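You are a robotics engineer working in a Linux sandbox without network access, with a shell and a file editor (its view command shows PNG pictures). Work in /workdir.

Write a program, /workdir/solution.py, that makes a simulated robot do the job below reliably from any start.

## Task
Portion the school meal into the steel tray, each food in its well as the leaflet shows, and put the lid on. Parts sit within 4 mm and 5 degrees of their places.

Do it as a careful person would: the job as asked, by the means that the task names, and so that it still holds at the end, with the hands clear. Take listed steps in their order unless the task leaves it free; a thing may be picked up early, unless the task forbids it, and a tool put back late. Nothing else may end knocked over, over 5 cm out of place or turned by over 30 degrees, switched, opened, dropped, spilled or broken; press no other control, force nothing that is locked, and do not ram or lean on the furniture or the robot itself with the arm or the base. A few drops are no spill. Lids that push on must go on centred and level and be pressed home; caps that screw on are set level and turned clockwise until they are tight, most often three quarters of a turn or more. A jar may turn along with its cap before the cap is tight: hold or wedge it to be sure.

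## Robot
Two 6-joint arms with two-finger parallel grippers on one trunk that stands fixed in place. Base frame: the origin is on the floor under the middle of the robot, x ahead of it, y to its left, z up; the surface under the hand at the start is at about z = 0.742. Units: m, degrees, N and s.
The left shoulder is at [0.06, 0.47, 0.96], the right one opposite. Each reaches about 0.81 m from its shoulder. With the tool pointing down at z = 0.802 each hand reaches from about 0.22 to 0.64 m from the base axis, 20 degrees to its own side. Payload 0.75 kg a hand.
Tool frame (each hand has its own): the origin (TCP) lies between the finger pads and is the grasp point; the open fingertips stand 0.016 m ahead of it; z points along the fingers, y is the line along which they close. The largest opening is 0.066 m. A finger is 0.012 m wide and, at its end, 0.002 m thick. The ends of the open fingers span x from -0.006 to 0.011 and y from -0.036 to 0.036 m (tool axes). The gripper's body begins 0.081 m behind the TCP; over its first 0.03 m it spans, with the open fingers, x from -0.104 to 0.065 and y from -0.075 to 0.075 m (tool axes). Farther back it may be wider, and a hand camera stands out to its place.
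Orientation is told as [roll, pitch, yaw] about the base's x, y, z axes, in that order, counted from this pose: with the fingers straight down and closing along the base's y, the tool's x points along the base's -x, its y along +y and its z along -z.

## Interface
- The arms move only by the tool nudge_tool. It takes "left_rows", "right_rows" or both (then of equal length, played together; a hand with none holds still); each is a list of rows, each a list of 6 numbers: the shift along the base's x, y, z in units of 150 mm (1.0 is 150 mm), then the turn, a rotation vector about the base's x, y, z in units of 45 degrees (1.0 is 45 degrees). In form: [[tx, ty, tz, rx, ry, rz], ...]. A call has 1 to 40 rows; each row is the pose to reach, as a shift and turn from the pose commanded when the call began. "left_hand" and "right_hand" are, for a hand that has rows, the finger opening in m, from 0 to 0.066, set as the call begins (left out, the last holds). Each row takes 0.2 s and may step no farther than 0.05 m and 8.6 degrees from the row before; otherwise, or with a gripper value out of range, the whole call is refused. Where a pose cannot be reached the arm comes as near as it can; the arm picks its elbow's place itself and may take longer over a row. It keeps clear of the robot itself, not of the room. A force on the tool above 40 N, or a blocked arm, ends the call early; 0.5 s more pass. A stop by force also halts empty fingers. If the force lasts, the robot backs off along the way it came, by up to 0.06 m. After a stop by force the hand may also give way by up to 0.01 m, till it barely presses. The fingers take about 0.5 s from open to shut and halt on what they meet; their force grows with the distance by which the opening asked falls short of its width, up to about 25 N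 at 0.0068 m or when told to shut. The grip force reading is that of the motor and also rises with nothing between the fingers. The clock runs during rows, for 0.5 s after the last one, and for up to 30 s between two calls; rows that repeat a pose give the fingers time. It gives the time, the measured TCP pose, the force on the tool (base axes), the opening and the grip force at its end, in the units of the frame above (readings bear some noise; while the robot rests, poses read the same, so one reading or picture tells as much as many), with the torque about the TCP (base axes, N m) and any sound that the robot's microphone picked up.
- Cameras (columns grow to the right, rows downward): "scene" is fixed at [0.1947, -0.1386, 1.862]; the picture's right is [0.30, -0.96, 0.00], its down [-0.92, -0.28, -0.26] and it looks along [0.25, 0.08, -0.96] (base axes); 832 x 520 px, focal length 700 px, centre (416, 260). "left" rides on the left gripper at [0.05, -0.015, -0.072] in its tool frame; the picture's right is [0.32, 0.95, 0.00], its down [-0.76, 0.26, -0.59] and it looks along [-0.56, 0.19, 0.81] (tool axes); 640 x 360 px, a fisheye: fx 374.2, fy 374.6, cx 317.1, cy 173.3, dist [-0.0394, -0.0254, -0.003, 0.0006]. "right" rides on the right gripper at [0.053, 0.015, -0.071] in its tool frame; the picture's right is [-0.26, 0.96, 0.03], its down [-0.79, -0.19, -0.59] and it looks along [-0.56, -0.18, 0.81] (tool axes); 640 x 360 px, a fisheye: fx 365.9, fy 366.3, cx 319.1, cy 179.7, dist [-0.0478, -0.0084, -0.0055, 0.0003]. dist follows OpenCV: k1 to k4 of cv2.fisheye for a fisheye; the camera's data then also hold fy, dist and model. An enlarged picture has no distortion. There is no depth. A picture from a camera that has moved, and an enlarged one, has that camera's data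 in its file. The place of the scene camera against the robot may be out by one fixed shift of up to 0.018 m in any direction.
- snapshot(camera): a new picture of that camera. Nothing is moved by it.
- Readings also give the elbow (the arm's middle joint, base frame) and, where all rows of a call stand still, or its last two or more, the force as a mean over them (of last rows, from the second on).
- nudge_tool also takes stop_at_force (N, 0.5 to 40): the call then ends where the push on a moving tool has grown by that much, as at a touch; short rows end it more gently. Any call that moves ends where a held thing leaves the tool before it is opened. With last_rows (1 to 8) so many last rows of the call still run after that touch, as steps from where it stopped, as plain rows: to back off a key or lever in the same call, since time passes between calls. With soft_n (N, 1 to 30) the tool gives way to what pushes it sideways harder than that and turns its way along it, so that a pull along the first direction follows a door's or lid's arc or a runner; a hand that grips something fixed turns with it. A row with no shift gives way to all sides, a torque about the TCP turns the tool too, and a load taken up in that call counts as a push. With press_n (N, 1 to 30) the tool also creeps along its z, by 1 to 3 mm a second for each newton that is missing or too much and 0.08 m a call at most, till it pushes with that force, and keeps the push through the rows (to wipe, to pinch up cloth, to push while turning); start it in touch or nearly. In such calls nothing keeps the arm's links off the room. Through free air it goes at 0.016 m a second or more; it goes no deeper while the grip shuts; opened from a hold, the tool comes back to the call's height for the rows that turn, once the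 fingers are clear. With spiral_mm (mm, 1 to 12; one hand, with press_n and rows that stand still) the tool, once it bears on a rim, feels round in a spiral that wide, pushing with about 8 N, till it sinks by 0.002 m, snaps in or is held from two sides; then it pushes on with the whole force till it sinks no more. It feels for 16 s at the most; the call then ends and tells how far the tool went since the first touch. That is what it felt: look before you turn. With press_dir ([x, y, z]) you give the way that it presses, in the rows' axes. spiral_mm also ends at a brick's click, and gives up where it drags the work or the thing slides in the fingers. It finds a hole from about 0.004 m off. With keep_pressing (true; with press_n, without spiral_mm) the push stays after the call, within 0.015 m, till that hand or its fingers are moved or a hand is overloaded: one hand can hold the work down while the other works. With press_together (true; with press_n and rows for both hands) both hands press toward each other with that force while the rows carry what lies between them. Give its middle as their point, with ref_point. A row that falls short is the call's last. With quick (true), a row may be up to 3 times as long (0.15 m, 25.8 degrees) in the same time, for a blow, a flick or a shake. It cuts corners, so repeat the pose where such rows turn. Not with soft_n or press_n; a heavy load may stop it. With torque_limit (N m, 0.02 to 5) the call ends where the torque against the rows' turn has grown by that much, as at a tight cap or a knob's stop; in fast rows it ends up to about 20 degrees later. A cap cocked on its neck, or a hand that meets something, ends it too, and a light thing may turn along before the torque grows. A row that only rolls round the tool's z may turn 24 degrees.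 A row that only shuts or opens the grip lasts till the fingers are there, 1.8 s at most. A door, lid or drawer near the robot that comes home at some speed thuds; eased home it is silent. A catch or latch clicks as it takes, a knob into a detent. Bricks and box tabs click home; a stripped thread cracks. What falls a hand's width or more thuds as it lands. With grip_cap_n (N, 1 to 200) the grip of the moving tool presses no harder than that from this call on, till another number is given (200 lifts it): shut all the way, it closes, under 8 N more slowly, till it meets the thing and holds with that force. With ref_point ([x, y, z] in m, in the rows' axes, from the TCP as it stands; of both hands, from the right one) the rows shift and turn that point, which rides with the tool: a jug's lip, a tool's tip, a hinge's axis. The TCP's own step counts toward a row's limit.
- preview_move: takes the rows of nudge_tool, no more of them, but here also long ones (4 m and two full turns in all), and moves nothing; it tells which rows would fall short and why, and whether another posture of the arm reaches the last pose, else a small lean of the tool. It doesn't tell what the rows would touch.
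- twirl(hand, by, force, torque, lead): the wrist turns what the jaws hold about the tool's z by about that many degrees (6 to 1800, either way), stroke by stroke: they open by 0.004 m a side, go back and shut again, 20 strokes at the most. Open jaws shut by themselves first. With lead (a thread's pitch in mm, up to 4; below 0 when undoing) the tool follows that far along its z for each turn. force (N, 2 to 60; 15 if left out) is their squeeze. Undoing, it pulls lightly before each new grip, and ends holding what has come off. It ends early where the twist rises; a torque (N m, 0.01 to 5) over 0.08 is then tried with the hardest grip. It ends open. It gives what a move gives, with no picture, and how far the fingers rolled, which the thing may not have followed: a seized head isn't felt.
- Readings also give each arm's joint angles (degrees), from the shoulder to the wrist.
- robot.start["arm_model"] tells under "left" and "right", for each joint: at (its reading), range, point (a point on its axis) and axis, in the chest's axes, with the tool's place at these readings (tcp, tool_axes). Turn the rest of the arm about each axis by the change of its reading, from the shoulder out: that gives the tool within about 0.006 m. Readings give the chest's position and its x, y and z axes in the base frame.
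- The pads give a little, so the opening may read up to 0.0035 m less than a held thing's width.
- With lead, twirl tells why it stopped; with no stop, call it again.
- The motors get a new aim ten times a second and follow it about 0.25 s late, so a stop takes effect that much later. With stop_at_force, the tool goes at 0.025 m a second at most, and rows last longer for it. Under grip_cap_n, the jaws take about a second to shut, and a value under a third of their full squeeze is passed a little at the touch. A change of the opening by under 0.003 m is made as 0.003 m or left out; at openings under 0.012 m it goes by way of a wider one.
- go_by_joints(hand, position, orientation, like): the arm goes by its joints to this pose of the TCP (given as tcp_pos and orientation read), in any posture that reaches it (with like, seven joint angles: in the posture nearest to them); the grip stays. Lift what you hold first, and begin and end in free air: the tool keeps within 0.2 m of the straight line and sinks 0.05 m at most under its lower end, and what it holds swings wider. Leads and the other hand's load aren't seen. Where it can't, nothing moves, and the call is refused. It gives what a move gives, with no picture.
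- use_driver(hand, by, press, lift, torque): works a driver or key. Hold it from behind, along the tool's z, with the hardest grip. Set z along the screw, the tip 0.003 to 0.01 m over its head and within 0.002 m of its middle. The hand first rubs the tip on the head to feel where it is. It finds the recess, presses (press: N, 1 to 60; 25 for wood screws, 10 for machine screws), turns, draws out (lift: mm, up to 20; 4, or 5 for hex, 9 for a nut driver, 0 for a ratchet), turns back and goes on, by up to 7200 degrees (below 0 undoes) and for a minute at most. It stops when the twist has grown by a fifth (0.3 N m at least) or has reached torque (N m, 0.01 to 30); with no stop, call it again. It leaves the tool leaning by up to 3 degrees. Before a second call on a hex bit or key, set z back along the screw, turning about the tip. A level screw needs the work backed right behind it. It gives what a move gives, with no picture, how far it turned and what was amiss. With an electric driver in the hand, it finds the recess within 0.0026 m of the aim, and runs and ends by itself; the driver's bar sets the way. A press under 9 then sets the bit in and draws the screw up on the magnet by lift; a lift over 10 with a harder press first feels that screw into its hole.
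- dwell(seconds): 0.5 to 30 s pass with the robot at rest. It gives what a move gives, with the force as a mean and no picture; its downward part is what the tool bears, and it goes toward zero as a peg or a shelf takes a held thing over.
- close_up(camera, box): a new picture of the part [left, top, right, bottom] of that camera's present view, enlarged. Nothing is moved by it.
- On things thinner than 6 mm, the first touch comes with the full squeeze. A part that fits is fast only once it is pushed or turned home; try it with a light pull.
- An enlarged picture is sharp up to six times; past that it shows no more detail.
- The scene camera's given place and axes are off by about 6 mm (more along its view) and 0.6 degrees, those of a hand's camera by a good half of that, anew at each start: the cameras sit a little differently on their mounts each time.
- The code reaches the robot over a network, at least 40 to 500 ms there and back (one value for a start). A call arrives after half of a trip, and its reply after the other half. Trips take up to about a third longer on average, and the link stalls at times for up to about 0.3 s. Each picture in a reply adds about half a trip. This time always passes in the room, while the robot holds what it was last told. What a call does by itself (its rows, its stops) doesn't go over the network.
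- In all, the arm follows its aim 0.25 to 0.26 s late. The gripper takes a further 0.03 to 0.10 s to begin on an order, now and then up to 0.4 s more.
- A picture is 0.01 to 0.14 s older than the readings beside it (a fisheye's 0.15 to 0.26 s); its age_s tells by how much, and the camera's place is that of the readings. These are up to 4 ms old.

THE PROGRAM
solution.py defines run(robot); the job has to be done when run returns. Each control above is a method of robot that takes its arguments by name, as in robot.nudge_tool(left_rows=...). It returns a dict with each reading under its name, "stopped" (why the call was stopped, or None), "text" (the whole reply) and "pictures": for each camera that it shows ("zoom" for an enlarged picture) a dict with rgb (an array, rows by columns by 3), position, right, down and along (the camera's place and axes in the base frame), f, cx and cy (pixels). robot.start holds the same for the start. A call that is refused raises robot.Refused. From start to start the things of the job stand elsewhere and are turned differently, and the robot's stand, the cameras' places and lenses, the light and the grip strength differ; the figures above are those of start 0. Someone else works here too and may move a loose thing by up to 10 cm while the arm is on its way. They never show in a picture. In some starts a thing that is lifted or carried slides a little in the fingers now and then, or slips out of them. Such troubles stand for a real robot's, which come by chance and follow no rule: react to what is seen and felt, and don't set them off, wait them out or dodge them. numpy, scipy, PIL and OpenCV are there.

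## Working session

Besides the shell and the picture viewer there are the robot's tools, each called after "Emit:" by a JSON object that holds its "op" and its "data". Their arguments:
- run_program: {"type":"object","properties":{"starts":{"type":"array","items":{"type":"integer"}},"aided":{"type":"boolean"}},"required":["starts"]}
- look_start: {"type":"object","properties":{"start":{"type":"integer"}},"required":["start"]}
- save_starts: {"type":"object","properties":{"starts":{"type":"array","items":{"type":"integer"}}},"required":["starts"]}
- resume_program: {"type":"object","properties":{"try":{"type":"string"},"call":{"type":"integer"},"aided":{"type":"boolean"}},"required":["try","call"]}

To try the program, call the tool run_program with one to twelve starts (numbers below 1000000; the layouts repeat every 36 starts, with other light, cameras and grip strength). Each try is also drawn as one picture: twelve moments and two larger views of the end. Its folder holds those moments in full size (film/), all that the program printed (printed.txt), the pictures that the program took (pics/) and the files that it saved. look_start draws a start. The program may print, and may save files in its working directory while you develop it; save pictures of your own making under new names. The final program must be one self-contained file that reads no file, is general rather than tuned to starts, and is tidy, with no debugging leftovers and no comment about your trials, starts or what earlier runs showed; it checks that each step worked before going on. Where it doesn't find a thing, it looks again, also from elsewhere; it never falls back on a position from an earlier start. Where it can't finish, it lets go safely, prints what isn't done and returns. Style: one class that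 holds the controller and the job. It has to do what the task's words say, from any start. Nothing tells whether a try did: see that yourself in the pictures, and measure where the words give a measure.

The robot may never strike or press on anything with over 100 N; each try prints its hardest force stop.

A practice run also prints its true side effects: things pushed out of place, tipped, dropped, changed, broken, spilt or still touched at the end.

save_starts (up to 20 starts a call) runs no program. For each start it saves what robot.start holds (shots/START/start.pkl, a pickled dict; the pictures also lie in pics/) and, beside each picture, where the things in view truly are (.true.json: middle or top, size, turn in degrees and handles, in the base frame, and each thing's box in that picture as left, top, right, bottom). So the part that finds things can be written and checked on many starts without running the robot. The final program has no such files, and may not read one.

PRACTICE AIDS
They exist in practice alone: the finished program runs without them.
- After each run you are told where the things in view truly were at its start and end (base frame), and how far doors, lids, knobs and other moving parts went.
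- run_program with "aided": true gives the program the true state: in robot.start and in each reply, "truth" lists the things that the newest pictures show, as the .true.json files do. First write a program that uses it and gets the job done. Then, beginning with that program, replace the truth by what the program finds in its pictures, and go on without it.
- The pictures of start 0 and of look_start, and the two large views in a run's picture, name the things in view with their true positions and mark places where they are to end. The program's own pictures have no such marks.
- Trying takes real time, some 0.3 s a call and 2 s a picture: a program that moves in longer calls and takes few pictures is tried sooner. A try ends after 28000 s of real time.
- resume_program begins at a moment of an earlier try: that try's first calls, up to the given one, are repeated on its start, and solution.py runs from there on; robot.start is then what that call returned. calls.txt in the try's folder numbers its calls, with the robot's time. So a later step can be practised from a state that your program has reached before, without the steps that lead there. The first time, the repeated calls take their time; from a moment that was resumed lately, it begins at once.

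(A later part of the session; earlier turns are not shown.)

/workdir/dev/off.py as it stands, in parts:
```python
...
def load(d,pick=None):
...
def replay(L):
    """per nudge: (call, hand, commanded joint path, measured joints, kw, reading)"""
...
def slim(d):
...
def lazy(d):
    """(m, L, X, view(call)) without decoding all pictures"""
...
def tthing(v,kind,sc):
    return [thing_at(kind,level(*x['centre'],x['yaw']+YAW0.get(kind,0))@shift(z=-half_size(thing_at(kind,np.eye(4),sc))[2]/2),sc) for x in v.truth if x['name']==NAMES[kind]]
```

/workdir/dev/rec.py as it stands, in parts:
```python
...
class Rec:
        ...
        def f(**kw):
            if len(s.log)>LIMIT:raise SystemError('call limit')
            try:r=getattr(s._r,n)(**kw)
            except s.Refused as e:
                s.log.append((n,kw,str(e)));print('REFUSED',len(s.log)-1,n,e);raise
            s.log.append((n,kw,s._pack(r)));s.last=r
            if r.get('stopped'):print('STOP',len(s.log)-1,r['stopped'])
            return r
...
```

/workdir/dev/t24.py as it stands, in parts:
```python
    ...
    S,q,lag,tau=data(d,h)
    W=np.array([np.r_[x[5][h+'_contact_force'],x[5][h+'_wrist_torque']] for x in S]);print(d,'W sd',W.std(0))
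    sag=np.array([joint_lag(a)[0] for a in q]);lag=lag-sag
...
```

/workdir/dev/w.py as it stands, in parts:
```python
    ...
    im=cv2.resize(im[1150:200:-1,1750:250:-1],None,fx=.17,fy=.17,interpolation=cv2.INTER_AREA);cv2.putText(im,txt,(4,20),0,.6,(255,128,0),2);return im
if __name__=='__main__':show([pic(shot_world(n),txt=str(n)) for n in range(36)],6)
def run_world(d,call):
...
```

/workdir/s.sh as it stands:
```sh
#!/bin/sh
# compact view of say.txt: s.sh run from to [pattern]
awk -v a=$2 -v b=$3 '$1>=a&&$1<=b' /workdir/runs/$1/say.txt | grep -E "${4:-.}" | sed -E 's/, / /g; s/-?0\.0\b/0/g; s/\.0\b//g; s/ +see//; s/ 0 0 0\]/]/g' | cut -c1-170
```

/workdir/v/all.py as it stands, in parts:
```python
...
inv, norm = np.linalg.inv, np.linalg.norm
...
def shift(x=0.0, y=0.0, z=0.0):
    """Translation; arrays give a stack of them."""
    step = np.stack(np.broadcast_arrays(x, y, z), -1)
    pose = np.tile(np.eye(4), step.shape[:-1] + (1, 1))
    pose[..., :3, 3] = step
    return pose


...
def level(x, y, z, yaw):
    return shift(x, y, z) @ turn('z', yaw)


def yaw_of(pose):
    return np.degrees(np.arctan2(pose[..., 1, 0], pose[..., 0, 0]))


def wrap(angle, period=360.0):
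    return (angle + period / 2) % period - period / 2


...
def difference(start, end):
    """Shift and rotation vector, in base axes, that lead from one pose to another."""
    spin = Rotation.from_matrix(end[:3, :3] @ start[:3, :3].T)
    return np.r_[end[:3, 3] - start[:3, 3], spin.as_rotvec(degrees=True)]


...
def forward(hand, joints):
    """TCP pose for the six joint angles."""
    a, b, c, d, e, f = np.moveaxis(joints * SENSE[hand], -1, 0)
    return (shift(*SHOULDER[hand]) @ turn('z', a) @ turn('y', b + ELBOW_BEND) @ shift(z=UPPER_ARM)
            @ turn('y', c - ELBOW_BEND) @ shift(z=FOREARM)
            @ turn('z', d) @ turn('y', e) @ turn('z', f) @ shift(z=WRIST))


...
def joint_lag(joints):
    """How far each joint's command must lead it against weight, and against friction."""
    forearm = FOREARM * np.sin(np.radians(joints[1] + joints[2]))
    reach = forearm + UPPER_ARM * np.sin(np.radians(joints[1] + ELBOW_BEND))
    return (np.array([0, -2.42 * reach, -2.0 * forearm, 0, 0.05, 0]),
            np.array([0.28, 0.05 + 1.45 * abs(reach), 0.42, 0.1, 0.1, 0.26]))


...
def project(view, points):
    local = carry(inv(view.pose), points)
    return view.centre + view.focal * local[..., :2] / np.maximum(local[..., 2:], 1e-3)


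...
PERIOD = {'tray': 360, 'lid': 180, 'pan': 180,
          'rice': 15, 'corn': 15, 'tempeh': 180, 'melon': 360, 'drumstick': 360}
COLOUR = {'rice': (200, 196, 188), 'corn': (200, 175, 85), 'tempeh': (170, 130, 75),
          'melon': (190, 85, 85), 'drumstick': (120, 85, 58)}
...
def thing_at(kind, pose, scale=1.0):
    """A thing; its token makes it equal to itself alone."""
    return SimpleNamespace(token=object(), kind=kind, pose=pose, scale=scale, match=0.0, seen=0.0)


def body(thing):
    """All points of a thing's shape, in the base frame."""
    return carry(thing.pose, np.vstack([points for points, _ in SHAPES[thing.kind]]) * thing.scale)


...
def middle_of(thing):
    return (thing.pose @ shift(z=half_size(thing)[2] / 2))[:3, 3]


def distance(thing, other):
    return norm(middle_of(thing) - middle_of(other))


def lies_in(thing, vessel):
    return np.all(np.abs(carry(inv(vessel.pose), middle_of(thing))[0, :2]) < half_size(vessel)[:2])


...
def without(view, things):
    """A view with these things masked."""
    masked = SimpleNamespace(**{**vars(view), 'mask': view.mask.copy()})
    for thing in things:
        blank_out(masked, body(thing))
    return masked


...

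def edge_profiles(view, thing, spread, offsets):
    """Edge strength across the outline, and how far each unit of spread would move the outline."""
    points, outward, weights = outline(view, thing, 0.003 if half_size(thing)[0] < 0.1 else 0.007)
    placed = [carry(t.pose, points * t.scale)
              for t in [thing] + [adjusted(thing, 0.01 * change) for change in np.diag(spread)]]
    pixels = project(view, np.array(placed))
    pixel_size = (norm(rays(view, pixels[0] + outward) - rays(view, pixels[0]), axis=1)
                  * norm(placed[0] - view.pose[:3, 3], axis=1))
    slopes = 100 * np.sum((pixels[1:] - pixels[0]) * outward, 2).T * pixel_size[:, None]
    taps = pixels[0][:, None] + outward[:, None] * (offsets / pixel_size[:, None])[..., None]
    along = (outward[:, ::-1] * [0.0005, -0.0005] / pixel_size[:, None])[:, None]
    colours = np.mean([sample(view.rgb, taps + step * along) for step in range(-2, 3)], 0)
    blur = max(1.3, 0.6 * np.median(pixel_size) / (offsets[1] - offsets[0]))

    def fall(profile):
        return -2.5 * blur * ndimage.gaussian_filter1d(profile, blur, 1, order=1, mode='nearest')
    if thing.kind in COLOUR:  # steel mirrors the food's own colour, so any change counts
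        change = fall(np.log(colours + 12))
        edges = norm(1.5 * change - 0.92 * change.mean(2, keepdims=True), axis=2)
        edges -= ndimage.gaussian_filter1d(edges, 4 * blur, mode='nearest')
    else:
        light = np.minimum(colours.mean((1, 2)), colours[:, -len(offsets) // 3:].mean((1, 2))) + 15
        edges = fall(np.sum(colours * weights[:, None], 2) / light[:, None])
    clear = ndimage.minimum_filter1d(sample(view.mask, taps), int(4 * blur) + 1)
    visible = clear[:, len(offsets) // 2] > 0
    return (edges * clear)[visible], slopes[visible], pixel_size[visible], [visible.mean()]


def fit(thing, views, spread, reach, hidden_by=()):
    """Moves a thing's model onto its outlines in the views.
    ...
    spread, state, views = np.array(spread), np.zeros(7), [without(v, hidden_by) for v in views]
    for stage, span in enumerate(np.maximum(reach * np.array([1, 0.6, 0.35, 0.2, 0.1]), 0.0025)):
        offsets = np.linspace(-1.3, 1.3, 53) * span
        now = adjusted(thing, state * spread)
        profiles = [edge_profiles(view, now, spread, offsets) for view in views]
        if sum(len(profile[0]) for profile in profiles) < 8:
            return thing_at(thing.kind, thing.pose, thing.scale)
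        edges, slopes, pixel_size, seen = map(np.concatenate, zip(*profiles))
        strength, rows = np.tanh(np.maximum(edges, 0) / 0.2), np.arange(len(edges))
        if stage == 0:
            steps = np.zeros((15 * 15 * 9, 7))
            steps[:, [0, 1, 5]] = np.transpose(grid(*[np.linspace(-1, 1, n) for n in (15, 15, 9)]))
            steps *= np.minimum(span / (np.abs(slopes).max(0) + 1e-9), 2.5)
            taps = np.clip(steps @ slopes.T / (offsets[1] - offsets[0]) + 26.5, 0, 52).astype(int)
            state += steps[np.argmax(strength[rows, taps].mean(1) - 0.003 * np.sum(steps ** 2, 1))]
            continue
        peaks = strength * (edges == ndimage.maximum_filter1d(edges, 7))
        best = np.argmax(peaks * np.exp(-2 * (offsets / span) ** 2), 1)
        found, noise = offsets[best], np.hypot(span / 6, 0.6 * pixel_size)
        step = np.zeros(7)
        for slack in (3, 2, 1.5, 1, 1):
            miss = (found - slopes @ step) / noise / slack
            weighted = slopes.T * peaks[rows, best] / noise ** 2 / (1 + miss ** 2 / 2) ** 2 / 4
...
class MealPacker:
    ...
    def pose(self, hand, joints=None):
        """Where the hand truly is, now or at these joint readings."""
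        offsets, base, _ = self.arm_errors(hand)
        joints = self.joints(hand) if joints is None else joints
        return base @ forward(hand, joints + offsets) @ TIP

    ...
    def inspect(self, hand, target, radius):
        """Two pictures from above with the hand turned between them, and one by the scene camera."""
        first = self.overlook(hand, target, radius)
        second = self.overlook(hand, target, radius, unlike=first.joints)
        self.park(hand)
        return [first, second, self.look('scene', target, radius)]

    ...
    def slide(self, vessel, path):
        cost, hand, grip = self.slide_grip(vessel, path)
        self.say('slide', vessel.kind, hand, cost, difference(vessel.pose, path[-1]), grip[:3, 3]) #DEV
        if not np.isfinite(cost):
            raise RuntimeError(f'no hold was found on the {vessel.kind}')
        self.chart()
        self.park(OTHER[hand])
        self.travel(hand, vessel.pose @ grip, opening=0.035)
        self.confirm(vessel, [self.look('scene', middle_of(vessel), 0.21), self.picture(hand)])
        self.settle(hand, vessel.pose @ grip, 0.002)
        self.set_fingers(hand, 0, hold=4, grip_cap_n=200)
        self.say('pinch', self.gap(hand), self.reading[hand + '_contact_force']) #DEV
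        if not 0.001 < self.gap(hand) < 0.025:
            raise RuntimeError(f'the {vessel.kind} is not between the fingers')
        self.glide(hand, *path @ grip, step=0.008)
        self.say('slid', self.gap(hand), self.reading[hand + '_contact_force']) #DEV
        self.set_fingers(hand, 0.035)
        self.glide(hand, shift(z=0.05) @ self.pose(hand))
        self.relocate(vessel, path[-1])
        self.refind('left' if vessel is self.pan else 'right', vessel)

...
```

View /workdir/runs/039_start297/film.png

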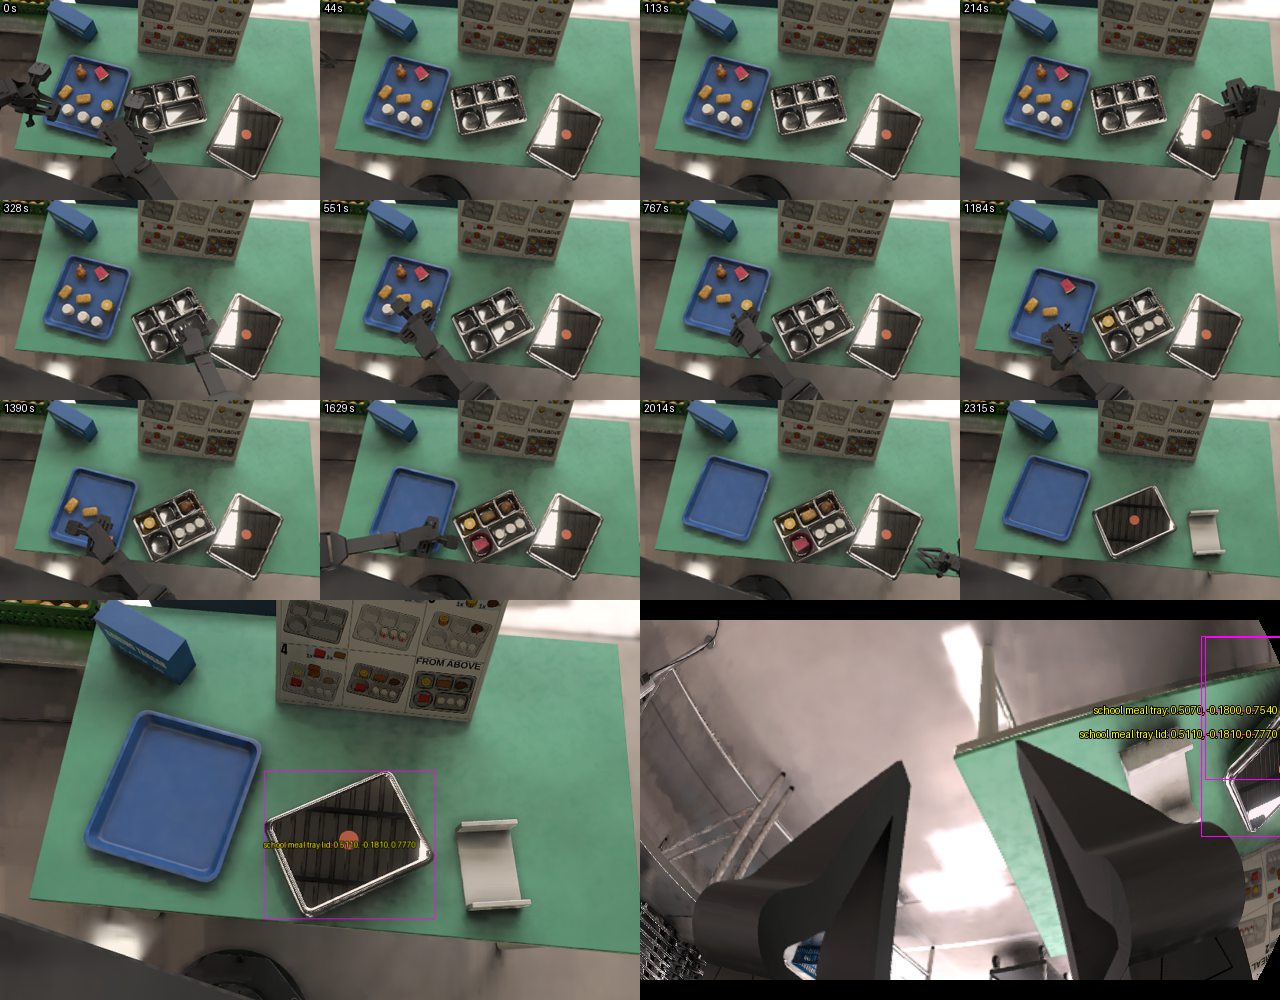

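```bash
cd /workdir; grep -E "==|see rice|see tray|down|survey" runs/039_start295/say.txt | awk '$1>60' | grep -vE "see tray.*s[1-9]\.[0-9]+ " | sed 's/, /,/g; s/-0\.0/0/g; s/0\.0,/0,/g' | cut -c1-120 | head -70
```

```text
86   see tray m0.73 s0.61 [0.1,-0.1,-2.1,0,0,0.0] err [-0.1,0.1,2.1,0,0,-0.3]
98 == rice right 7.9947 lean 24
102   see rice m0.81 s1.00 [-1.4,0.5,0.2,0,0,0.0] err [0.8,-0.4,-0.7,0,0,0]
109   see rice m0.84 s0.77 [0.7,1.1,0.1,0,0,0.0] err [1.3,-0.4,-0.9,0,0,0]
112   see tray m0.82 s0.91 [-0.2,-0.1,1.0,0,0,-0.2] err [0.2,0.1,-1.0,0,0,0.4]
113   see rice m0.88 s0.77 [0,0,0.5,0,0.3,0] err [0.7,-0.9,-0.4,0,0,0]
116 down [-0.3,0,0.7,0.2,0.2,0]
122   see tray m0.70 s0.91 [0.7,-0.7,0.4,0,0,0.1] err [-0.7,0.7,-0.4,0,0,0.1]
123   see rice m0.83 s1.00 [0.2,-0.5,0,0,0,0] err [-0.3,0.2,-0.5,0,0,0]
123 == rice left 15.9531 lean 0
128   see rice m0.83 s1.00 [0.4,-0.2,0.6,0,0,0.0] err [-1.6,0.1,-1.1,0,0,0]
133   see rice m0.90 s0.73 [-0.7,0.1,-0.1,0,0,0] err [-0.8,-0.2,-0.9,0,0,0]
137   see rice m0.92 s0.73 [0.1,-0.4,-0.7,0,0.4,0] err [-1.7,0.4,-0.4,0,0,0]
141 down [0.3,0.2,0.3,0,0,0.2]
146   see rice m0.80 s1.00 [0.5,0.6,0.4,0,0,0] err [-1.2,-0.1,-1.2,0,0,0]
146 == rice right 3.9396 lean 18
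151   see rice m0.88 s1.00 [-1.6,0.9,0,0,0,0.0] err [0.3,-0.9,-1.2,0,0,0]
156   see rice m0.92 s0.73 [0,-0.4,-0.2,0,0,0] err [0.2,-1.7,-1.0,0,0,0]
159   see tray m0.75 s0.61 [-1.0,0.4,0.6,0,0,-0.1] err [0.3,0.3,-0.6,0,0,0.2]
160   see rice m0.95 s0.73 [0,0.1,-0.1,-0.1,-0.4,0.0] err [-0.5,0.3,0.2,0,0,0]
164 down [-0.3,0.4,0.7,-0.1,0,-0.2]
170   see tray m0.70 s0.93 [-0.4,1.1,0.5,0,0,0] err [-0.3,-0.5,-0.5,0,0,0.1]
171   see rice m0.79 s0.93 [0,0.1,0,0,0,0] err [0.1,-1.0,-0.5,0,0,0]
172   see rice m0.75 s1.00 [-0.5,-0.3,0,0,0,0.0] err [0.3,0,-0.5,0,0,0]
172 == rice left 7.9396 lean 24
177   see rice m0.93 s1.00 [-0.2,-0.7,0.2,0,0,0] err [-1.3,0.3,-0.9,0,0,0.0]
181   see rice m0.84 s0.77 [0,-0.4,0,0,0,0.0] err [-1.5,0.4,-0.9,0,0,0.0]
186   see rice m0.92 s0.77 [2.1,-0.5,-0.8,-0.4,-0.9,0.0] err [-3.6,0.7,0.8,0,0,0.0]
194 down [-0.6,0.1,-1.1,-0.1,0.3,-0.1]
200   see tray m0.68 s0.96 [-0.3,0,0.5,0,0,0] err [-0.9,0.5,-0.5,0,0,0.1]
201   see rice m0.78 s1.00 [0.5,-0.6,0,0,0,0] err [-1.1,0.6,-0.5,0,0,0]
202   see rice m0.79 s1.00 [-2.4,1.2,0,0,0,0.0] err [-1.5,0.2,-0.5,0,0,0.0]
204   see tray m0.69 s0.95 [-0.2,0.7,-0.6,0,0,0.0] err [-0.7,-0.2,0.6,0,0,0.1]
205   see rice m0.80 s1.91 [-2.4,1.2,0,0,0,0.0] err [-1.5,0.2,-0.5,0,0,0.0]
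205 == rice right 0.5408 lean 0
210   see rice m0.79 s1.00 [-1.1,0.4,0.3,0,0,0.0] err [-0.4,-0.1,-0.7,0,0,0.0]
215   see rice m0.90 s0.74 [-0.5,0.1,-0.2,0,0,0.0] err [-0.1,-1.1,-0.8,0,0,0.0]
218   see tray m0.80 s0.99 [-2.3,0.2,1.4,0,0,-0.2] err [0.3,0.3,-1.4,0,0,0.3]
219   see rice m0.90 s0.73 [0.1,-0.2,-0.4,-0.1,0.3,0] err [-0.3,0.2,-0.6,0,0,0.0]
226 down [0.5,0.9,-0.1,0.4,-0.4,0]
232   see tray m0.70 s0.93 [-1.1,0.6,0.7,0,0,0.1] err [-0.9,-0.1,-0.7,0,0,0.1]
233   see rice m0.74 s0.89 [-0.4,0.4,0,0,0,0] err [0.5,-0.3,-0.5,0,0,0]
234   see rice m0.80 s0.91 [1.7,0,0,0,0,0.0] err [0.6,-0.6,-0.5,0,0,0.0]
234 == corn left 24.747 lean 0
253 down [-0.2,-0.3,0.2,0.1,0,0.1]
258 == corn right 12.7209 lean 18
280 down [-0.1,0.1,-1.1,-0.1,0,0.0]
286   see tray m0.70 s0.93 [0.5,-0.5,0.9,0,0,0.1] err [-0.3,-0.6,-0.9,0,0,-0.1]
287 == drumstick left 52.2039 lean 0
308 down [0.5,0.3,-0.4,0,-0.2,0.1]
313 == drumstick right 39.6241 lean 13
330   see tray m0.79 s0.81 [-0.5,-0.5,0.8,0,0,-0.1] err [0.2,0,-0.8,0,0,0]
338 down [0.2,0.2,0.2,0.1,0,-0.1]
344   see tray m0.71 s0.92 [-0.2,-0.6,0,0,0,0.1] err [-1.1,0,0,0,0,-0.2]
376 == melon left 24.7744 lean 12
395 down [0.7,0.1,0,0,-0.1,0]
400 == melon right 11.8184 lean 12
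415   see tray m0.76 s0.83 [2.1,-5.8,0.4,0,0,-0.6] err [0.9,-0.2,-0.4,0,0,0.4]
422 down [0.4,0.4,0.5,0,-0.2,-0.2]
431 survey
458   see tray m0.70 s0.93 [0.2,0.2,0.9,0,0,0.0] err [-0.2,-0.2,-0.9,0,0,0.3]
459   see rice m0.76 s0.95 [-0.1,0.1,0,0,0,0.0] err [0,0.3,-0.5,0,0,0]
460   see rice m0.83 s1.00 [-0.2,0,0,0,0,0.0] err [0.3,0.3,-0.5,0,0,0]
461   see rice m0.80 s0.91 [0.1,0.2,0,0,0,0] err [-0.1,-0.3,-0.5,0,0,0.0]
463 == melon right 12.1584 lean 18
474   see tray m0.74 s0.68 [-0.5,-0.2,0.1,0,0,0] err [0.3,0.1,-0.1,0,0,0.3]
484 down [-0.6,-0.2,-0.3,0,0,-0.1]
490   see tray m0.72 s0.93 [-0.8,-1.2,1.0,0,0,-0.4] err [-0.4,0.1,-1.0,0,0,-0.3]
491 == tempeh left 23.1564 lean 0
512 down [0.2,-0.1,-1.2,0,-0.1,0.0]
```

```bash
cd /workdir/dev; cat off.py | head -70; cat t71.py
```

```text
"""offline helpers: load(run dir) -> (packer with calibration, views, log)"""
import sys,glob,pickle,time,os
os.chdir('/workdir')
exec(compile(''.join(open(f).read() for f in sorted(glob.glob('src/*.py'))),'/workdir/v/all.py','exec'))
open('v/all.py','w').write(''.join(open(f).read() for f in sorted(glob.glob('src/*.py'))))
np.set_printoptions(precision=2,suppress=True,linewidth=170)
def unpack(r):return dict(r,pictures={k:dict(c,rgb=cv2.imdecode(c['rgb'],1)) for k,c in r['pictures'].items()})
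class Fake:
    Refused=KeyError
    def close_up(s,**kw):return s.next
def load(d,pick=None):
    D=pickle.load(open(d+'/log.pkl','rb'));L=D['log'];f=Fake();f.start=unpack(L[0][2]);m=MealPacker(f);m.say=m.note=lambda *a:None;m.errors=D['errors'];V=[];m.extra=D.get('extra')
    for i,(n,kw,r) in enumerate(L):
        if isinstance(r,str):continue
        if 'left_tcp_pos' in r:m.reading=r
        if n=='close_up' and (pick is None or pick(i,len(V))):
            f.next=unpack(r);v=m.picture(kw['camera'],(0,0.1),1);v.call=i;v.truth=r.get('truth');V.append(v)
    m.balance_colours(V[:24])
    return m,[m.develop(v) for v in V],L
def truths(L,name):
    for n,kw,r in L:
        t=[x for x in (r.get('truth',[]) if not isinstance(r,str) else []) if x['name']==name]
        if t:return t
def show(ims,cols,H=None,f='v/a.png'):
    out=[]
    for i in ims:
        i=np.clip(i,0,255).astype(np.uint8);i=cv2.cvtColor(i,cv2.COLOR_GRAY2BGR if i.ndim==2 else cv2.COLOR_RGB2BGR)
        out.append(cv2.resize(i,(i.shape[1]*H//i.shape[0],H),interpolation=cv2.INTER_AREA) if H else i)
    rows=[np.hstack(out[i:i+cols]) for i in range(0,len(out),cols)];W=max(r.shape[1] for r in rows)
    cv2.imwrite(f,np.vstack([np.pad(r,((0,0),(0,W-r.shape[1]),(0,0))) for r in rows]))
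def dots(im,uv,col=(255,0,255),r=1):
    for p in np.clip(np.reshape(uv,(-1,2)),-99,9999):cv2.circle(im,(int(round(p[0]*8)),int(round(p[1]*8))),int(r*8),col,-1,cv2.LINE_AA,3)
    return im
if os.path.exists('v/a.png'):os.remove('v/a.png')

NAMES={'tray':'school meal tray','lid':'school meal tray lid','pan':'serving pan','rice':'rice round','corn':'corn cob piece','tempeh':'tempeh block','melon':'watermelon piece','drumstick':'fried drumstick'}
YAW0={'tray':90,'lid':90,'pan':90,'melon':90}
def true_pose(kind,t):return level(*t['centre'][:2],t['foot_top_z'][0],t['yaw']+YAW0.get(kind,0))
def draw(v,things,im=None,col=(255,0,255)):
    im=np.ascontiguousarray(np.clip(v.rgb,0,255).astype(np.uint8)) if im is None else im
    for t in things:dots(im,project(v,carry(t.pose,outline(v,t,0.004)[0]*t.scale)),col,.7)
    return im
def crop(v,p,r,n=300,things=()):
    z=p-v.pose[:3,3];d=norm(z);z=z/d;x=np.cross(v.pose[:3,1],z);x/=norm(x);y=np.cross(z,x)
    X,Y=np.meshgrid(np.linspace(-r,r,n),np.linspace(-r,r,n));im=v.rgb.clip(0,255).astype(np.uint8)
    im=np.ascontiguousarray(sample(im,project(v,p+X[...,None]*x+Y[...,None]*y)))
    P=np.eye(4);P[:3]=np.c_[x,y,z,v.pose[:3,3]];w=SimpleNamespace(pose=P,centre=np.full(2,n/2-.5),focal=d*n/2/r)
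    for t,c in zip(things,[(255,0,255),(0,255,255),(255,255,0)]*5):draw(w,[t],im,c)
    return im
def loadx(d):
    m,V,L=load(d);C={v.call:v for v in V}
    return m,C,L,[(c,SimpleNamespace(**a),SimpleNamespace(**b)) for c,a,b in m.extra]
def replay(L):
    """per nudge: (call, hand, commanded joint path, measured joints, kw, reading)"""
    m=MealPacker.__new__(MealPacker);m.reading=L[0][2];aim={h:m.read_tcp(h) for h in HANDS};o=[]
    for i,(n,kw,r) in enumerate(L):
        if isinstance(r,str) or n not in('nudge_tool','go_by_joints'):continue
        m.reading=r
        if n=='go_by_joints':aim[kw['hand']]=frame(kw['position'],Rotation.from_euler('xyz',kw['orientation'],degrees=True))@TOOL_DOWN;continue
        h='left' if 'left_rows' in kw else 'right';P=np.array([displaced(aim[h],np.array(x)*np.repeat([.15,45],3)) for x in kw[h+'_rows']]);aim[h]=P[-1]
        o.append((i,h,inverse(h,P,m.flipped(h)),m.joints(h),kw,r))
        if r['stopped']:aim[h]=m.read_tcp(h)
    return o
def slim(d):
    f=d+'/slim.pkl'
    if not os.path.exists(f):
        D=pickle.load(open(d+'/log.pkl','rb'))
        for e in D['log']:
            if not isinstance(e[2],str):
                for c in e[2]['pictures'].values():c['rgb']=None
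"""in-tray measurement error (true - seen, tray axes) per kind, at check_served"""
from off import *
R={}
for d in sys.argv[1:]:
    D=slim(d);L=D['log'];X=[(c,SimpleNamespace(**a),SimpleNamespace(**b)) for c,a,b in D['extra']];T=None
    for c,a,b in X:
        if b.kind=='tray':T=c,b
        elif b.kind in COLOUR and T and all(L[i][0]=='close_up' for i in range(T[0],c+1)) and b.match>.58 and b.seen>.5 and abs(a.pose[2,3]-b.pose[2,3])<1e-7 and lies_in(b,T[1]):
            v=SimpleNamespace(truth=L[T[0]][2]['truth']);t=tthing(v,'tray',b.scale);f=tthing(v,b.kind,b.scale)
            if not(t and f):continue
            seen=inv(T[1].pose)@b.pose;tr=min((inv(t[0].pose)@x.pose for x in f),key=lambda p:norm((p-seen)[:3,3]))
            R.setdefault(b.kind,[]).append([*1e3*(tr-seen)[:2,3],wrap(yaw_of(tr)-yaw_of(seen),PERIOD[b.kind])*(PERIOD[b.kind]>15),b.match])
            if norm(R[b.kind][-1][:2])>2.5:print(d[5:],c,b.kind,np.array(R[b.kind][-1]),round(b.seen,2))
for k,A in R.items():A=np.array(A);print(k,len(A),A.mean(0),A.std(0),np.sort(norm(A[:,:2],axis=1))[-3:],np.sort(A[:,3])[:3])
```

```bash
cd /workdir/dev; python t71.py runs/039_start{290,295,297,302,305,314}; cat > t73.py <<'E'
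"""joint stiffness from force readings"""
from off import *
def jac(h,q):
    P=forward(h,q);return np.array([difference(P,forward(h,q+1e-3*e)) for e in np.eye(6)]).T*np.r_[[1]*3,[np.pi/180]*3][:,None]/np.radians(1e-3)
for d in sys.argv[1:]:
    L=slim(d)['log'];A=[]
    for i,h,C,q,kw,r in replay(L):
        if h!='right':continue
        W=np.r_[r[h+'_contact_force'],r[h+'_wrist_torque']];tau=-jac(h,q).T@W;A.append((tau,wrap(C[-1]-q-joint_lag(q)[0]),W))
    A=np.array(A);print(d)
    for name,s in(('all',slice(None)),('press',A[:,2,2]>12)):
        print(name,len(A[s]),*['%.3f(%.2f,%.2f)'%(*(p:=np.polyfit(A[s,0,j],A[s,1,j],1)),np.std(A[s,1,j]-np.polyval(p,A[s,0,j]))) for j in range(6)])
E
python t73.py runs/039_start{290,295,297,302,305,314}
```

```text
039_start305 455 tempeh [-3.09  0.54 -0.29  0.89] 1.0
039_start305 485 tempeh [-3.52  0.28 -1.12  0.9 ] 1.0
039_start305 488 tempeh [-3.65 -0.11 -1.01  0.87] 2.0
039_start305 520 tempeh [-3.62  0.31 -0.98  0.86] 1.0
039_start314 638 melon [-4.12  0.85 -0.45  0.81] 1.0
039_start314 779 melon [-4.11  0.55 -0.61  0.84] 1.0
rice 76 [-0.2   0.03  0.    0.82] [0.65 0.6  0.   0.05] [1.52 1.59 1.61] [0.68 0.7  0.73]
corn 14 [-0.37  0.04  0.    0.86] [0.94 0.71 0.   0.09] [1.68 1.75 2.02] [0.69 0.71 0.75]
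drumstick 18 [-0.94 -0.02  0.49  0.9 ] [0.57 0.9  0.61 0.03] [1.85 1.94 2.2 ] [0.84 0.87 0.87]
melon 14 [-0.72 -0.22 -0.14  0.95] [1.56 0.79 0.63 0.06] [1.78 4.15 4.21] [0.81 0.84 0.86]
tempeh 22 [-0.79 -0.2  -0.3   0.95] [1.58 0.52 0.61 0.04] [3.53 3.63 3.66] [0.86 0.87 0.89]
runs/039_start290
all 427 0.070(-0.02,0.14) 0.124(0.06,0.38) 0.089(0.03,0.38) 0.452(0.05,0.15) 0.109(-0.10,0.29) 2.214(0.00,0.18)
press 6 0.042(0.05,0.01) 0.356(-0.84,0.18) -0.015(0.51,0.06) -0.075(0.11,0.02) 0.081(-0.94,0.08) -0.371(0.04,0.04)
runs/039_start295
all 361 0.139(-0.02,0.15) 0.139(0.09,0.44) 0.094(-0.07,0.39) 0.317(0.02,0.17) 0.107(-0.11,0.31) 2.440(0.01,0.18)
press 4 0.036(-0.00,0.01) 0.162(0.96,0.11) 0.146(0.20,0.02) -0.278(0.04,0.03) 0.085(-0.83,0.07) -0.869(-0.01,0.05)
runs/039_start297
all 380 0.061(-0.01,0.12) 0.133(0.04,0.41) 0.102(0.04,0.32) 0.464(0.03,0.18) 0.099(-0.09,0.29) 2.201(0.01,0.19)
press 6 -0.010(-0.10,0.03) 0.421(-1.05,0.23) -0.003(0.30,0.11) -0.640(0.07,0.07) 0.233(-0.66,0.09) 0.444(0.02,0.07)
runs/039_start302
all 327 0.131(-0.01,0.14) 0.167(0.05,0.38) 0.072(0.06,0.32) 0.489(0.03,0.17) 0.138(-0.21,0.27) 2.044(0.03,0.17)
press 4 0.015(0.04,0.01) 0.336(-0.45,0.26) -0.109(0.66,0.10) -0.142(0.12,0.02) 0.030(-1.13,0.10) -0.172(0.02,0.05)
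runs/039_start305
all 307 0.145(-0.02,0.15) 0.137(0.05,0.39) 0.117(0.09,0.35) 0.253(0.04,0.16) 0.095(-0.15,0.33) 2.017(0.04,0.19)
press 5 0.025(-0.06,0.01) 0.321(-0.46,0.15) -0.004(0.44,0.17) -0.247(0.15,0.05) 0.304(-0.66,0.18) 1.884(-0.08,0.04)
runs/039_start314
all 497 0.057(-0.08,0.13) 0.104(-0.04,0.39) 0.065(0.22,0.44) 0.309(0.07,0.21) 0.117(-0.26,0.31) 1.956(-0.08,0.21)
press 4 0.010(0.09,0.01) 0.440(-1.58,0.28) -0.152(1.16,0.45) -0.046(0.17,0.01) 0.165(-0.92,0.30) 0.977(-0.01,0.03)
```

```bash
cd /workdir/dev; cat t70.py; cd ..; ./s.sh 039_start305 420 490 | cut -c1-130; ./s.sh 039_start314 612 640 | cut -c1-130
```

```text
from off import *
ims=[]
for a in sys.argv[1:]:
    d,*cs=a.split(':');m,L,X,view=lazy('runs/'+d.replace('_','_start'))
    for c in map(int,cs):
        v=view(c);b=[b for k,a,b in X if k==c][0];k,T=[(k,x) for k,a,x in X if k<=c and x.kind=='tray'][-1];w=SimpleNamespace(truth=L[k][2]['truth'])
        G=T.pose@inv(tthing(w,'tray',b.scale)[0].pose);T0=[a for kk,a,x in X if kk==k][0]
        b.pose=shift(z=T.pose[2,3]-T0.pose[2,3])@b.pose
        t=min((thing_at(f.kind,G@f.pose,f.scale) for f in tthing(w,b.kind,b.scale)),key=lambda f:distance(f,b))
        ims.append(crop(v,middle_of(b),.048,330,[b,t]));print(c,difference(b.pose,t.pose)[:3]*1e3)
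show(ims,4)
422 down [0.5 0.3 0.5 0.1 -0.1 -0.1]
427 tempeh m0.94 s1.00 [0.4 0.7 0.1 0 0 0.9] err [0.5 0.9 -0.1 0 0 -1]
427 == tempeh right 1.8808 lean 12
432 tempeh m0.91 s1.00 [0.4 0.8 -0.3] err [0.1 0.1 0.2 0 0 -1]
436 shut 0.0387 0.0374 4.9 [0.4 1.4 0.2 0.4 -0.1 -0.2]
437 tempeh m0.87 s0.71 [0.1 0.6 0.1 0 0 0.2] err [-0.1 -0.3 0 0 0 -1.2]
441 tray m0.88 s0.82 [-0.6 0 0.2 0 0 0.1] err [1 0.8 -0.2 0 0 0.1]
442 tempeh m0.91 s0.71 [-0.2 0.3 0.4 0 0 -0.2] err [-0.4 0.5 -0.6 0 0 -0.3]
448 down [0 0 0 -0.2 0.2 -0.1]
454 tray m0.84 s0.94 [0.3 -0.1 1.2] err [0.1 0.9 -1.2 0 0 0.2]
455 tempeh m0.89 s1.00 [-3 0.2 0 0 0 -0.7] err [3.2 -0.5 0.2 0 0 -0.1]
457 tray m0.80 s0.98 [-0.6 0.4 0.9] err [0.8 0.5 -0.9 0 0 0.2]
458 tempeh m0.90 s2.00 [-2.6 0.1 0 0 0 -1] err [2.8 -0.3 0.2 0 0 0.2]
458 == tempeh right 0.5518 lean 0
461 tempeh m0.94 s1.00 [2 -0.6 0.2 0 0 0.2] err [0.8 0.3 0]
464 shut 0.0387 0.0371 5.8 [0 0.1 0.9 0.1 -0.2 0.1]
465 tempeh m0.93 s0.72 [-0.1 0.3 -0.1 0 0 0.6] err [0.8 0 0 0 0 -0.6]
468 tray m0.91 s0.87 [-0.9 0.2 0.4 0 0 0.2] err [1 0.7 -0.4 0 0 0.1]
469 tempeh m0.96 s0.72 [0.9 -0.8 -1.4 0.2 -0.3 0.9] err [0 1.2 1.3 1 0 -1.7]
478 down [0.7 -0.3 0.6 0.1 -0.1 0.1]
484 tray m0.83 s0.94 [-0.3 -0.2 1.2] err [0.4 1.1 -1.2 0 0 0.2]
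485 tempeh m0.90 s1.00 [-3.5 1.1 0 0 0 -0.9] err [4 -0.1 0.2 0 0 -0.9]
487 tray m0.80 s0.98 [0.3 0.4 0.6] err [0.1 0.8 -0.6 0 0 0.3]
488 tempeh m0.87 s2.00 [-3.4 1.1 0 0 0 -1] err [3.9 -0.1 0.2 0 0 -0.8]
488 survey
612 melon m1.00 s1.00 [-2.4 1.9 -0.1 0 0 -0.4] err [-1.1 -2.3 -0.9 0 0 1]
617 shut 0.0429 0.041 5.5 [-0.4 -0.1 0.2 -0.3 0.2 -0.3]
618 melon m0.99 s0.77 [0.7 0.8 0.2 0 0 -0.6] err [-2.3 -2.4 -0.2 0 0 1.5]
621 tray m0.88 s1.07 [-0.4 -0.1 -1 0 0 -0.3] err [0.6 0.2 1 0 0 1.5]
622 melon m0.88 s0.77 [1 -3 -0.9 -2.4 -0.8 0] err [1.9 1.4 1.1 3 0 1.5]
631 down [-0.1 -1 -1.7 -0.2 0.3 0.1]
637 tray m0.84 s0.95 [-0.1 -0.2 -0.5] err [0.3 0.3 0.5 0 0 1.2]
638 melon m0.81 s1.00 [-0.4 2.4 0 0 0 0.5] err [2 -2.6 0 0 0 0.7]
640 tray m0.85 s0.85 [-0.4 0.3 -0.7 0 0 -0.1] err [0.7 0 0.7 0 0 1.2]
```

```bash
cd /workdir/dev; python t70.py 039_305:455:458:485:488 039_314:638:641:779
```

```text
455 [ 2.86 -1.28  0.23]
458 [ 1.84 -0.77  0.23]
485 [ 3.35 -1.14  0.23]
488 [ 3.57 -0.79  0.23]
638 [ 0.3  -4.2  -0.03]
641 [-1.07 -0.05 -0.03]
779 [ 0.59 -4.11 -0.03]
```

View /workdir/v/a.png

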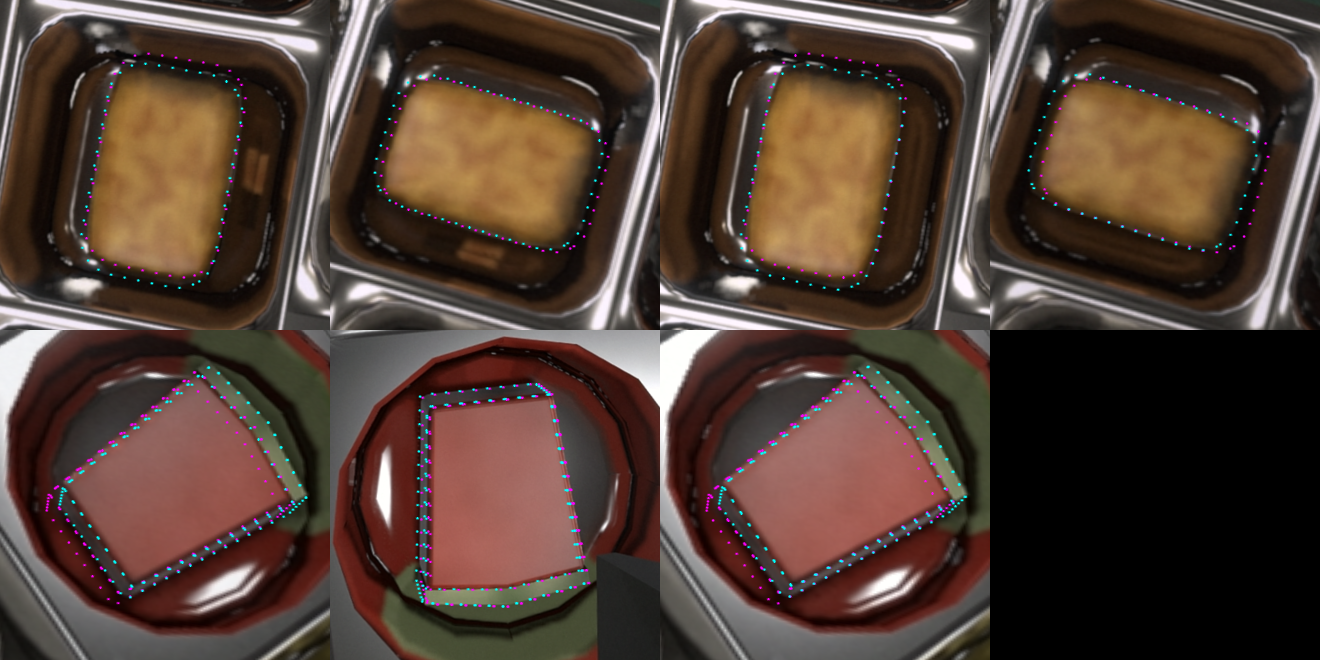

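```bash
cd /workdir/dev; tail -n +71 off.py; ls -d ../runs/03[289]*; cat > mk2.py <<'E'
"""bench of in-tray measurements -> v/b2.pkl: (name, view, guess, truth, others)"""
from off import *
B=[]
for d in sorted(glob.glob('runs/03[289]_*')):
    if not os.path.exists(d+'/log.pkl'):continue
    m,L,X,view=lazy(d);T=None
    for c,a,b in X:
        if b.kind=='tray':T=c,a,b
        elif b.kind in COLOUR and T and all(L[i][0]=='close_up' for i in range(T[0],c+1)) and b.match>.58 and b.seen>.5 and abs(a.pose[2,3]-b.pose[2,3])<1e-7 and lies_in(b,T[2]):
            w=SimpleNamespace(truth=L[T[0]][2]['truth']);t=tthing(w,'tray',b.scale);f=tthing(w,b.kind,b.scale)
            if not(t and f):continue
            G=T[2].pose@inv(t[0].pose);dz=shift(z=T[2].pose[2,3]-T[1].pose[2,3])
            g=thing_at(a.kind,dz@a.pose,a.scale)
            al=[thing_at(x.kind,G@x.pose,x.scale) for k in COLOUR for x in tthing(w,k,b.scale)]
            tr=min((x for x in al if x.kind==g.kind),key=lambda x:distance(x,g))
            if distance(tr,g)>.008:continue
            v=view(c);eye=v.pose[:3,3]
            v=without(v,[o for o in al if distance(o,tr)>.03 and norm(middle_of(o)-eye)<norm(middle_of(tr)-eye)])
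            p=project(v,body(tr));x0,y0=np.maximum(p.min(0)-60,0).astype(int);x1,y1=(p.max(0)+60).astype(int)
            v=SimpleNamespace(rgb=v.rgb[y0:y1,x0:x1].astype(np.float16),mask=v.mask[y0:y1,x0:x1].copy(),pose=v.pose,focal=v.focal,centre=v.centre-[x0,y0])
            tr.pose[2,3]=g.pose[2,3];B.append((d[5:]+':%d'%c,v,vars(g),vars(tr)))
    print(d,len(B),flush=True)
pickle.dump(B,open('v/b2.pkl','wb'))
E
time python mk2.py
```

```text
        pickle.dump(D,open(f,'wb'))
    return pickle.load(open(f,'rb'))
def lazy(d):
    """(m, L, X, view(call)) without decoding all pictures"""
    D=pickle.load(open(d+'/log.pkl','rb'));L=D['log']
    f=Fake();f.start=unpack(L[0][2]);m=MealPacker(f);m.say=m.note=lambda *a:None;m.errors=D['errors']
    X=[(c,SimpleNamespace(**a),SimpleNamespace(**b)) for c,a,b in D.get('extra') or []]
    def view(i):
        m.reading=next(e[2] for e in L[i::-1] if not isinstance(e[2],str) and 'left_tcp_pos' in e[2])
        f.next=unpack(L[i][2]);v=m.picture(L[i][1]['camera'],(0,0.1),1);v.call=i;v.truth=L[i][2].get('truth');return v
    m.pics=[i for i,e in enumerate(L) if e[0]=='close_up']
    if len(m.errors)!=len(ERROR_SIZE):
        m.errors=0*ERROR_SIZE
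        if not os.path.exists(d+'/err.npy'):m.solve_errors([view(i) for i in m.pics[:24]]);np.save(d+'/err.npy',m.errors)
        m.errors=np.load(d+'/err.npy')
    m.balance_colours([view(i) for i in m.pics[:24]])
    return m,L,X,view
def tthing(v,kind,sc):
    return [thing_at(kind,level(*x['centre'],x['yaw']+YAW0.get(kind,0))@shift(z=-half_size(thing_at(kind,np.eye(4),sc))[2]/2),sc) for x in v.truth if x['name']==NAMES[kind]]
../runs/032_start144
../runs/032_start149
../runs/032_start165
../runs/032_start169
../runs/032_start173
../runs/032_start179
../runs/038_start216
../runs/038_start217
../runs/038_start220
../runs/038_start227
../runs/038_start237
../runs/038_start251
../runs/039_start290
../runs/039_start295
../runs/039_start297
../runs/039_start302
../runs/039_start305
../runs/039_start314
runs/032_start144 23
runs/032_start149 39
runs/032_start165 57
runs/032_start169 80
runs/032_start173 100
runs/032_start179 122
runs/038_start216 159
runs/038_start217 248
runs/038_start220 274
runs/038_start227 328
runs/038_start237 351
runs/038_start251 374
runs/039_start290 397
runs/039_start295 422
runs/039_start297 446
runs/039_start302 463
runs/039_start305 483
runs/039_start314 518
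real	0m19.833s
user	0m15.414s
sys	0m2.281s
```

```bash
cd /workdir/dev; cat > t74.py <<'E'
"""variants of fit on bench v/b2.pkl (guesses randomised round the truth)"""
from off import *
import inspect,off
B=[(n,v,SimpleNamespace(**g),SimpleNamespace(**t)) for n,v,g,t in pickle.load(open('v/b2.pkl','rb'))]
B=[b for i,b in enumerate(B) if b[2].kind!='rice' or i%3==0]
for b in B:b[1].rgb=b[1].rgb.astype(np.float32)
SRC={f:inspect.getsource(getattr(off,f)) for f in('fit','edge_profiles')}
def variant(*subs):
    S=dict(SRC)
    for a,b in subs:
        k=[k for k in S if a in S[k]];assert len(k)==1,a;S[k[0]]=S[k[0]].replace(a,b)
    for s in S.values():exec(s,vars(off))
def base(g,v):return off.fit(g,[v],(.003,.003,0,0,0,4*(PERIOD[g.kind]>15),0),.006)
def run(name,f=base,kinds=COLOUR,sd=.0015,rep=2,verbose=0):
    rng=np.random.default_rng(0);R={};t0=time.time()
    for n,v,g,t in B:
        for _ in range(rep):
            g=thing_at(t.kind,t.pose@level(*rng.normal(0,sd,2),0,rng.normal(0,1.5)),t.scale)
            if t.kind not in kinds:continue
            s=f(g,v);e=inv(t.pose)@s.pose;R.setdefault(t.kind,[]).append([*1e3*e[:2,3],yaw_of(e)*(PERIOD[t.kind]>15),s.match])
            if verbose and norm(e[:2,3])>.0025:print(n,t.kind,np.array(R[t.kind][-1]))
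    print(name.ljust(14),*['%s n%d rms%.2f >2.5:%d max%.1f a%.1f m%.2f|'%(k[0],len(A),np.sqrt(np.mean((d:=norm(np.array(A)[:,:2],axis=1))**2)),(d>2.5).sum(),d.max(),np.abs(A)[:,2].max(),np.min(A,0)[3]) for k,A in R.items()],'%.0fs'%(time.time()-t0),flush=True)
DIL=("state += steps[np.argmax(strength[rows, taps]","state += steps[np.argmax(ndimage.maximum_filter1d(strength,3)[rows, taps]")
if __name__=='__main__':
    run('base',verbose=1)
    variant(DIL);run('dilate3')
    variant((DIL[0],DIL[1].replace(',3',',5')));run('dilate5')
    variant(("15 * 15 * 9","25*25*11"),("(15, 15, 9)","(25,25,11)"));run('fine')
    variant(DIL,("/ 0.2), np.arange","/ 0.4), np.arange"));run('dil sat.4')
E
python t74.py
```

```text
032_start144:485 melon [ 3.96 -1.98  0.93  0.79]
032_start144:515 melon [ 2.96 -0.91  0.34  0.79]
032_start144:536 melon [ 3.73 -1.19  0.34  0.83]
032_start144:654 tempeh [-2.87 -0.14 -0.41  0.84]
032_start144:654 tempeh [ 2.7  -0.26  0.58  0.71]
032_start165:416 tempeh [ 3.38 -4.89 -1.8   0.83]
032_start165:416 tempeh [ 3.42 -4.93 -1.7   0.83]
032_start165:444 tempeh [ 3.17 -6.53  1.46  0.84]
032_start165:444 tempeh [ 3.13 -6.51  1.83  0.82]
032_start165:499 tempeh [0.49 3.89 0.52 0.81]
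032_start165:523 tempeh [0.46 3.67 0.57 0.9 ]
032_start173:558 tempeh [3.46 0.97 0.84 0.78]
032_start173:580 tempeh [2.71 0.49 0.75 0.76]
032_start173:580 tempeh [2.49 0.5  0.99 0.75]
032_start173:627 drumstick [ 2.58 -0.69 -0.01  0.88]
032_start173:627 drumstick [ 2.54 -0.66 -0.08  0.92]
038_start217:389 melon [ 3.95 -0.58 -0.07  0.87]
038_start217:389 melon [ 3.94 -0.59 -0.09  0.87]
038_start217:573 tempeh [-3.63 -1.   -0.35  0.86]
038_start217:573 tempeh [-3.64 -0.99 -0.28  0.86]
038_start217:608 melon [ 3.47  1.5  -0.07  0.85]
038_start217:609 tempeh [-3.52 -1.01 -0.04  0.86]
038_start217:609 tempeh [-3.51 -1.   -0.34  0.86]
038_start217:639 rice [-2.77 -0.94 -0.    0.79]
038_start217:639 rice [-2.76 -0.96 -0.    0.78]
038_start217:644 melon [-3.01  0.08 -0.27  0.99]
038_start217:652 melon [ 3.43  1.39 -0.02  0.88]
038_start217:689 tempeh [-3.31 -0.94 -0.18  0.86]
038_start217:728 tempeh [-3.17 -0.89 -0.09  0.87]
038_start217:764 tempeh [-3.47 -0.95 -0.29  0.86]
038_start217:764 tempeh [-3.5  -0.95 -0.21  0.86]
038_start217:803 tempeh [-3.4  -0.97 -0.34  0.89]
038_start217:803 tempeh [ 3.57 -1.05  0.04  0.9 ]
038_start217:839 tempeh [ 3.84 -0.97  0.3   0.87]
038_start237:391 melon [4.58 0.09 0.31 0.8 ]
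038_start237:391 melon [4.53 0.1  0.31 0.8 ]
038_start237:394 melon [4.08 0.45 0.03 0.8 ]
038_start237:520 melon [4.41 0.24 0.29 0.81]
038_start251:456 rice [-6.29  2.32 -0.    0.5 ]
039_start297:614 tempeh [-3.48 -0.49 -0.09  0.71]
039_start305:455 tempeh [ 2.92  0.53 -0.19  0.78]
039_start305:455 tempeh [-3.08  0.61 -0.24  0.94]
039_start305:485 tempeh [-3.56  0.14  0.87  0.89]
039_start305:488 tempeh [-3.3   0.25  0.79  0.84]
039_start305:488 tempeh [-3.32  0.25  1.01  0.84]
039_start305:520 tempeh [-3.6   0.21  0.9   0.84]
039_start305:520 tempeh [-3.54  0.18  1.    0.86]
039_start314:779 melon [ 4.11 -0.54  0.6   0.84]
039_start314:779 melon [ 4.11 -0.54  0.64  0.84]
039_start314:783 melon [ 4.05 -0.49  0.78  0.78]
base           r n192 rms1.01 >2.5:3 max6.7 a0.0 m0.50| c n118 rms1.25 >2.5:0 max2.4 a0.0 m0.69| d n124 rms1.06 >2.5:2 max2.7 a1.9 m0.80| m n90 rms2.00 >2.5:15 max4.6 a1.2 m0.78| t n124 rms2.14 >2.5:30 max7.3 a1.9 m0.71| 8s
dilate3        r n192 rms0.89 >2.5:2 max2.9 a0.0 m0.64| c n118 rms1.25 >2.5:0 max2.4 a0.0 m0.67| d n124 rms1.07 >2.5:2 max2.7 a1.6 m0.74| m n90 rms1.37 >2.5:3 max4.0 a1.2 m0.85| t n124 rms1.75 >2.5:14 max7.0 a1.9 m0.71| 8s
dilate5        r n192 rms0.89 >2.5:2 max2.9 a0.0 m0.64| c n118 rms1.25 >2.5:0 max2.4 a0.0 m0.68| d n124 rms1.06 >2.5:2 max2.7 a1.6 m0.80| m n90 rms1.30 >2.5:2 max3.0 a1.2 m0.85| t n124 rms1.65 >2.5:9 max7.3 a1.9 m0.73| 8s
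fine           r n192 rms1.00 >2.5:3 max6.4 a0.0 m0.44| c n118 rms1.26 >2.5:0 max2.4 a0.0 m0.69| d n124 rms1.07 >2.5:2 max2.7 a2.0 m0.80| m n90 rms1.74 >2.5:8 max5.3 a1.1 m0.80| t n124 rms2.00 >2.5:22 max7.3 a1.8 m0.64| 10s
dil sat.4      r n192 rms0.90 >2.5:2 max2.9 a0.0 m0.42| c n118 rms1.25 >2.5:0 max2.3 a0.0 m0.44| d n124 rms1.05 >2.5:2 max2.6 a2.0 m0.63| m n90 rms1.53 >2.5:5 max4.1 a1.4 m0.77| t n124 rms1.82 >2.5:15 max7.3 a3.6 m0.52| 8s
```

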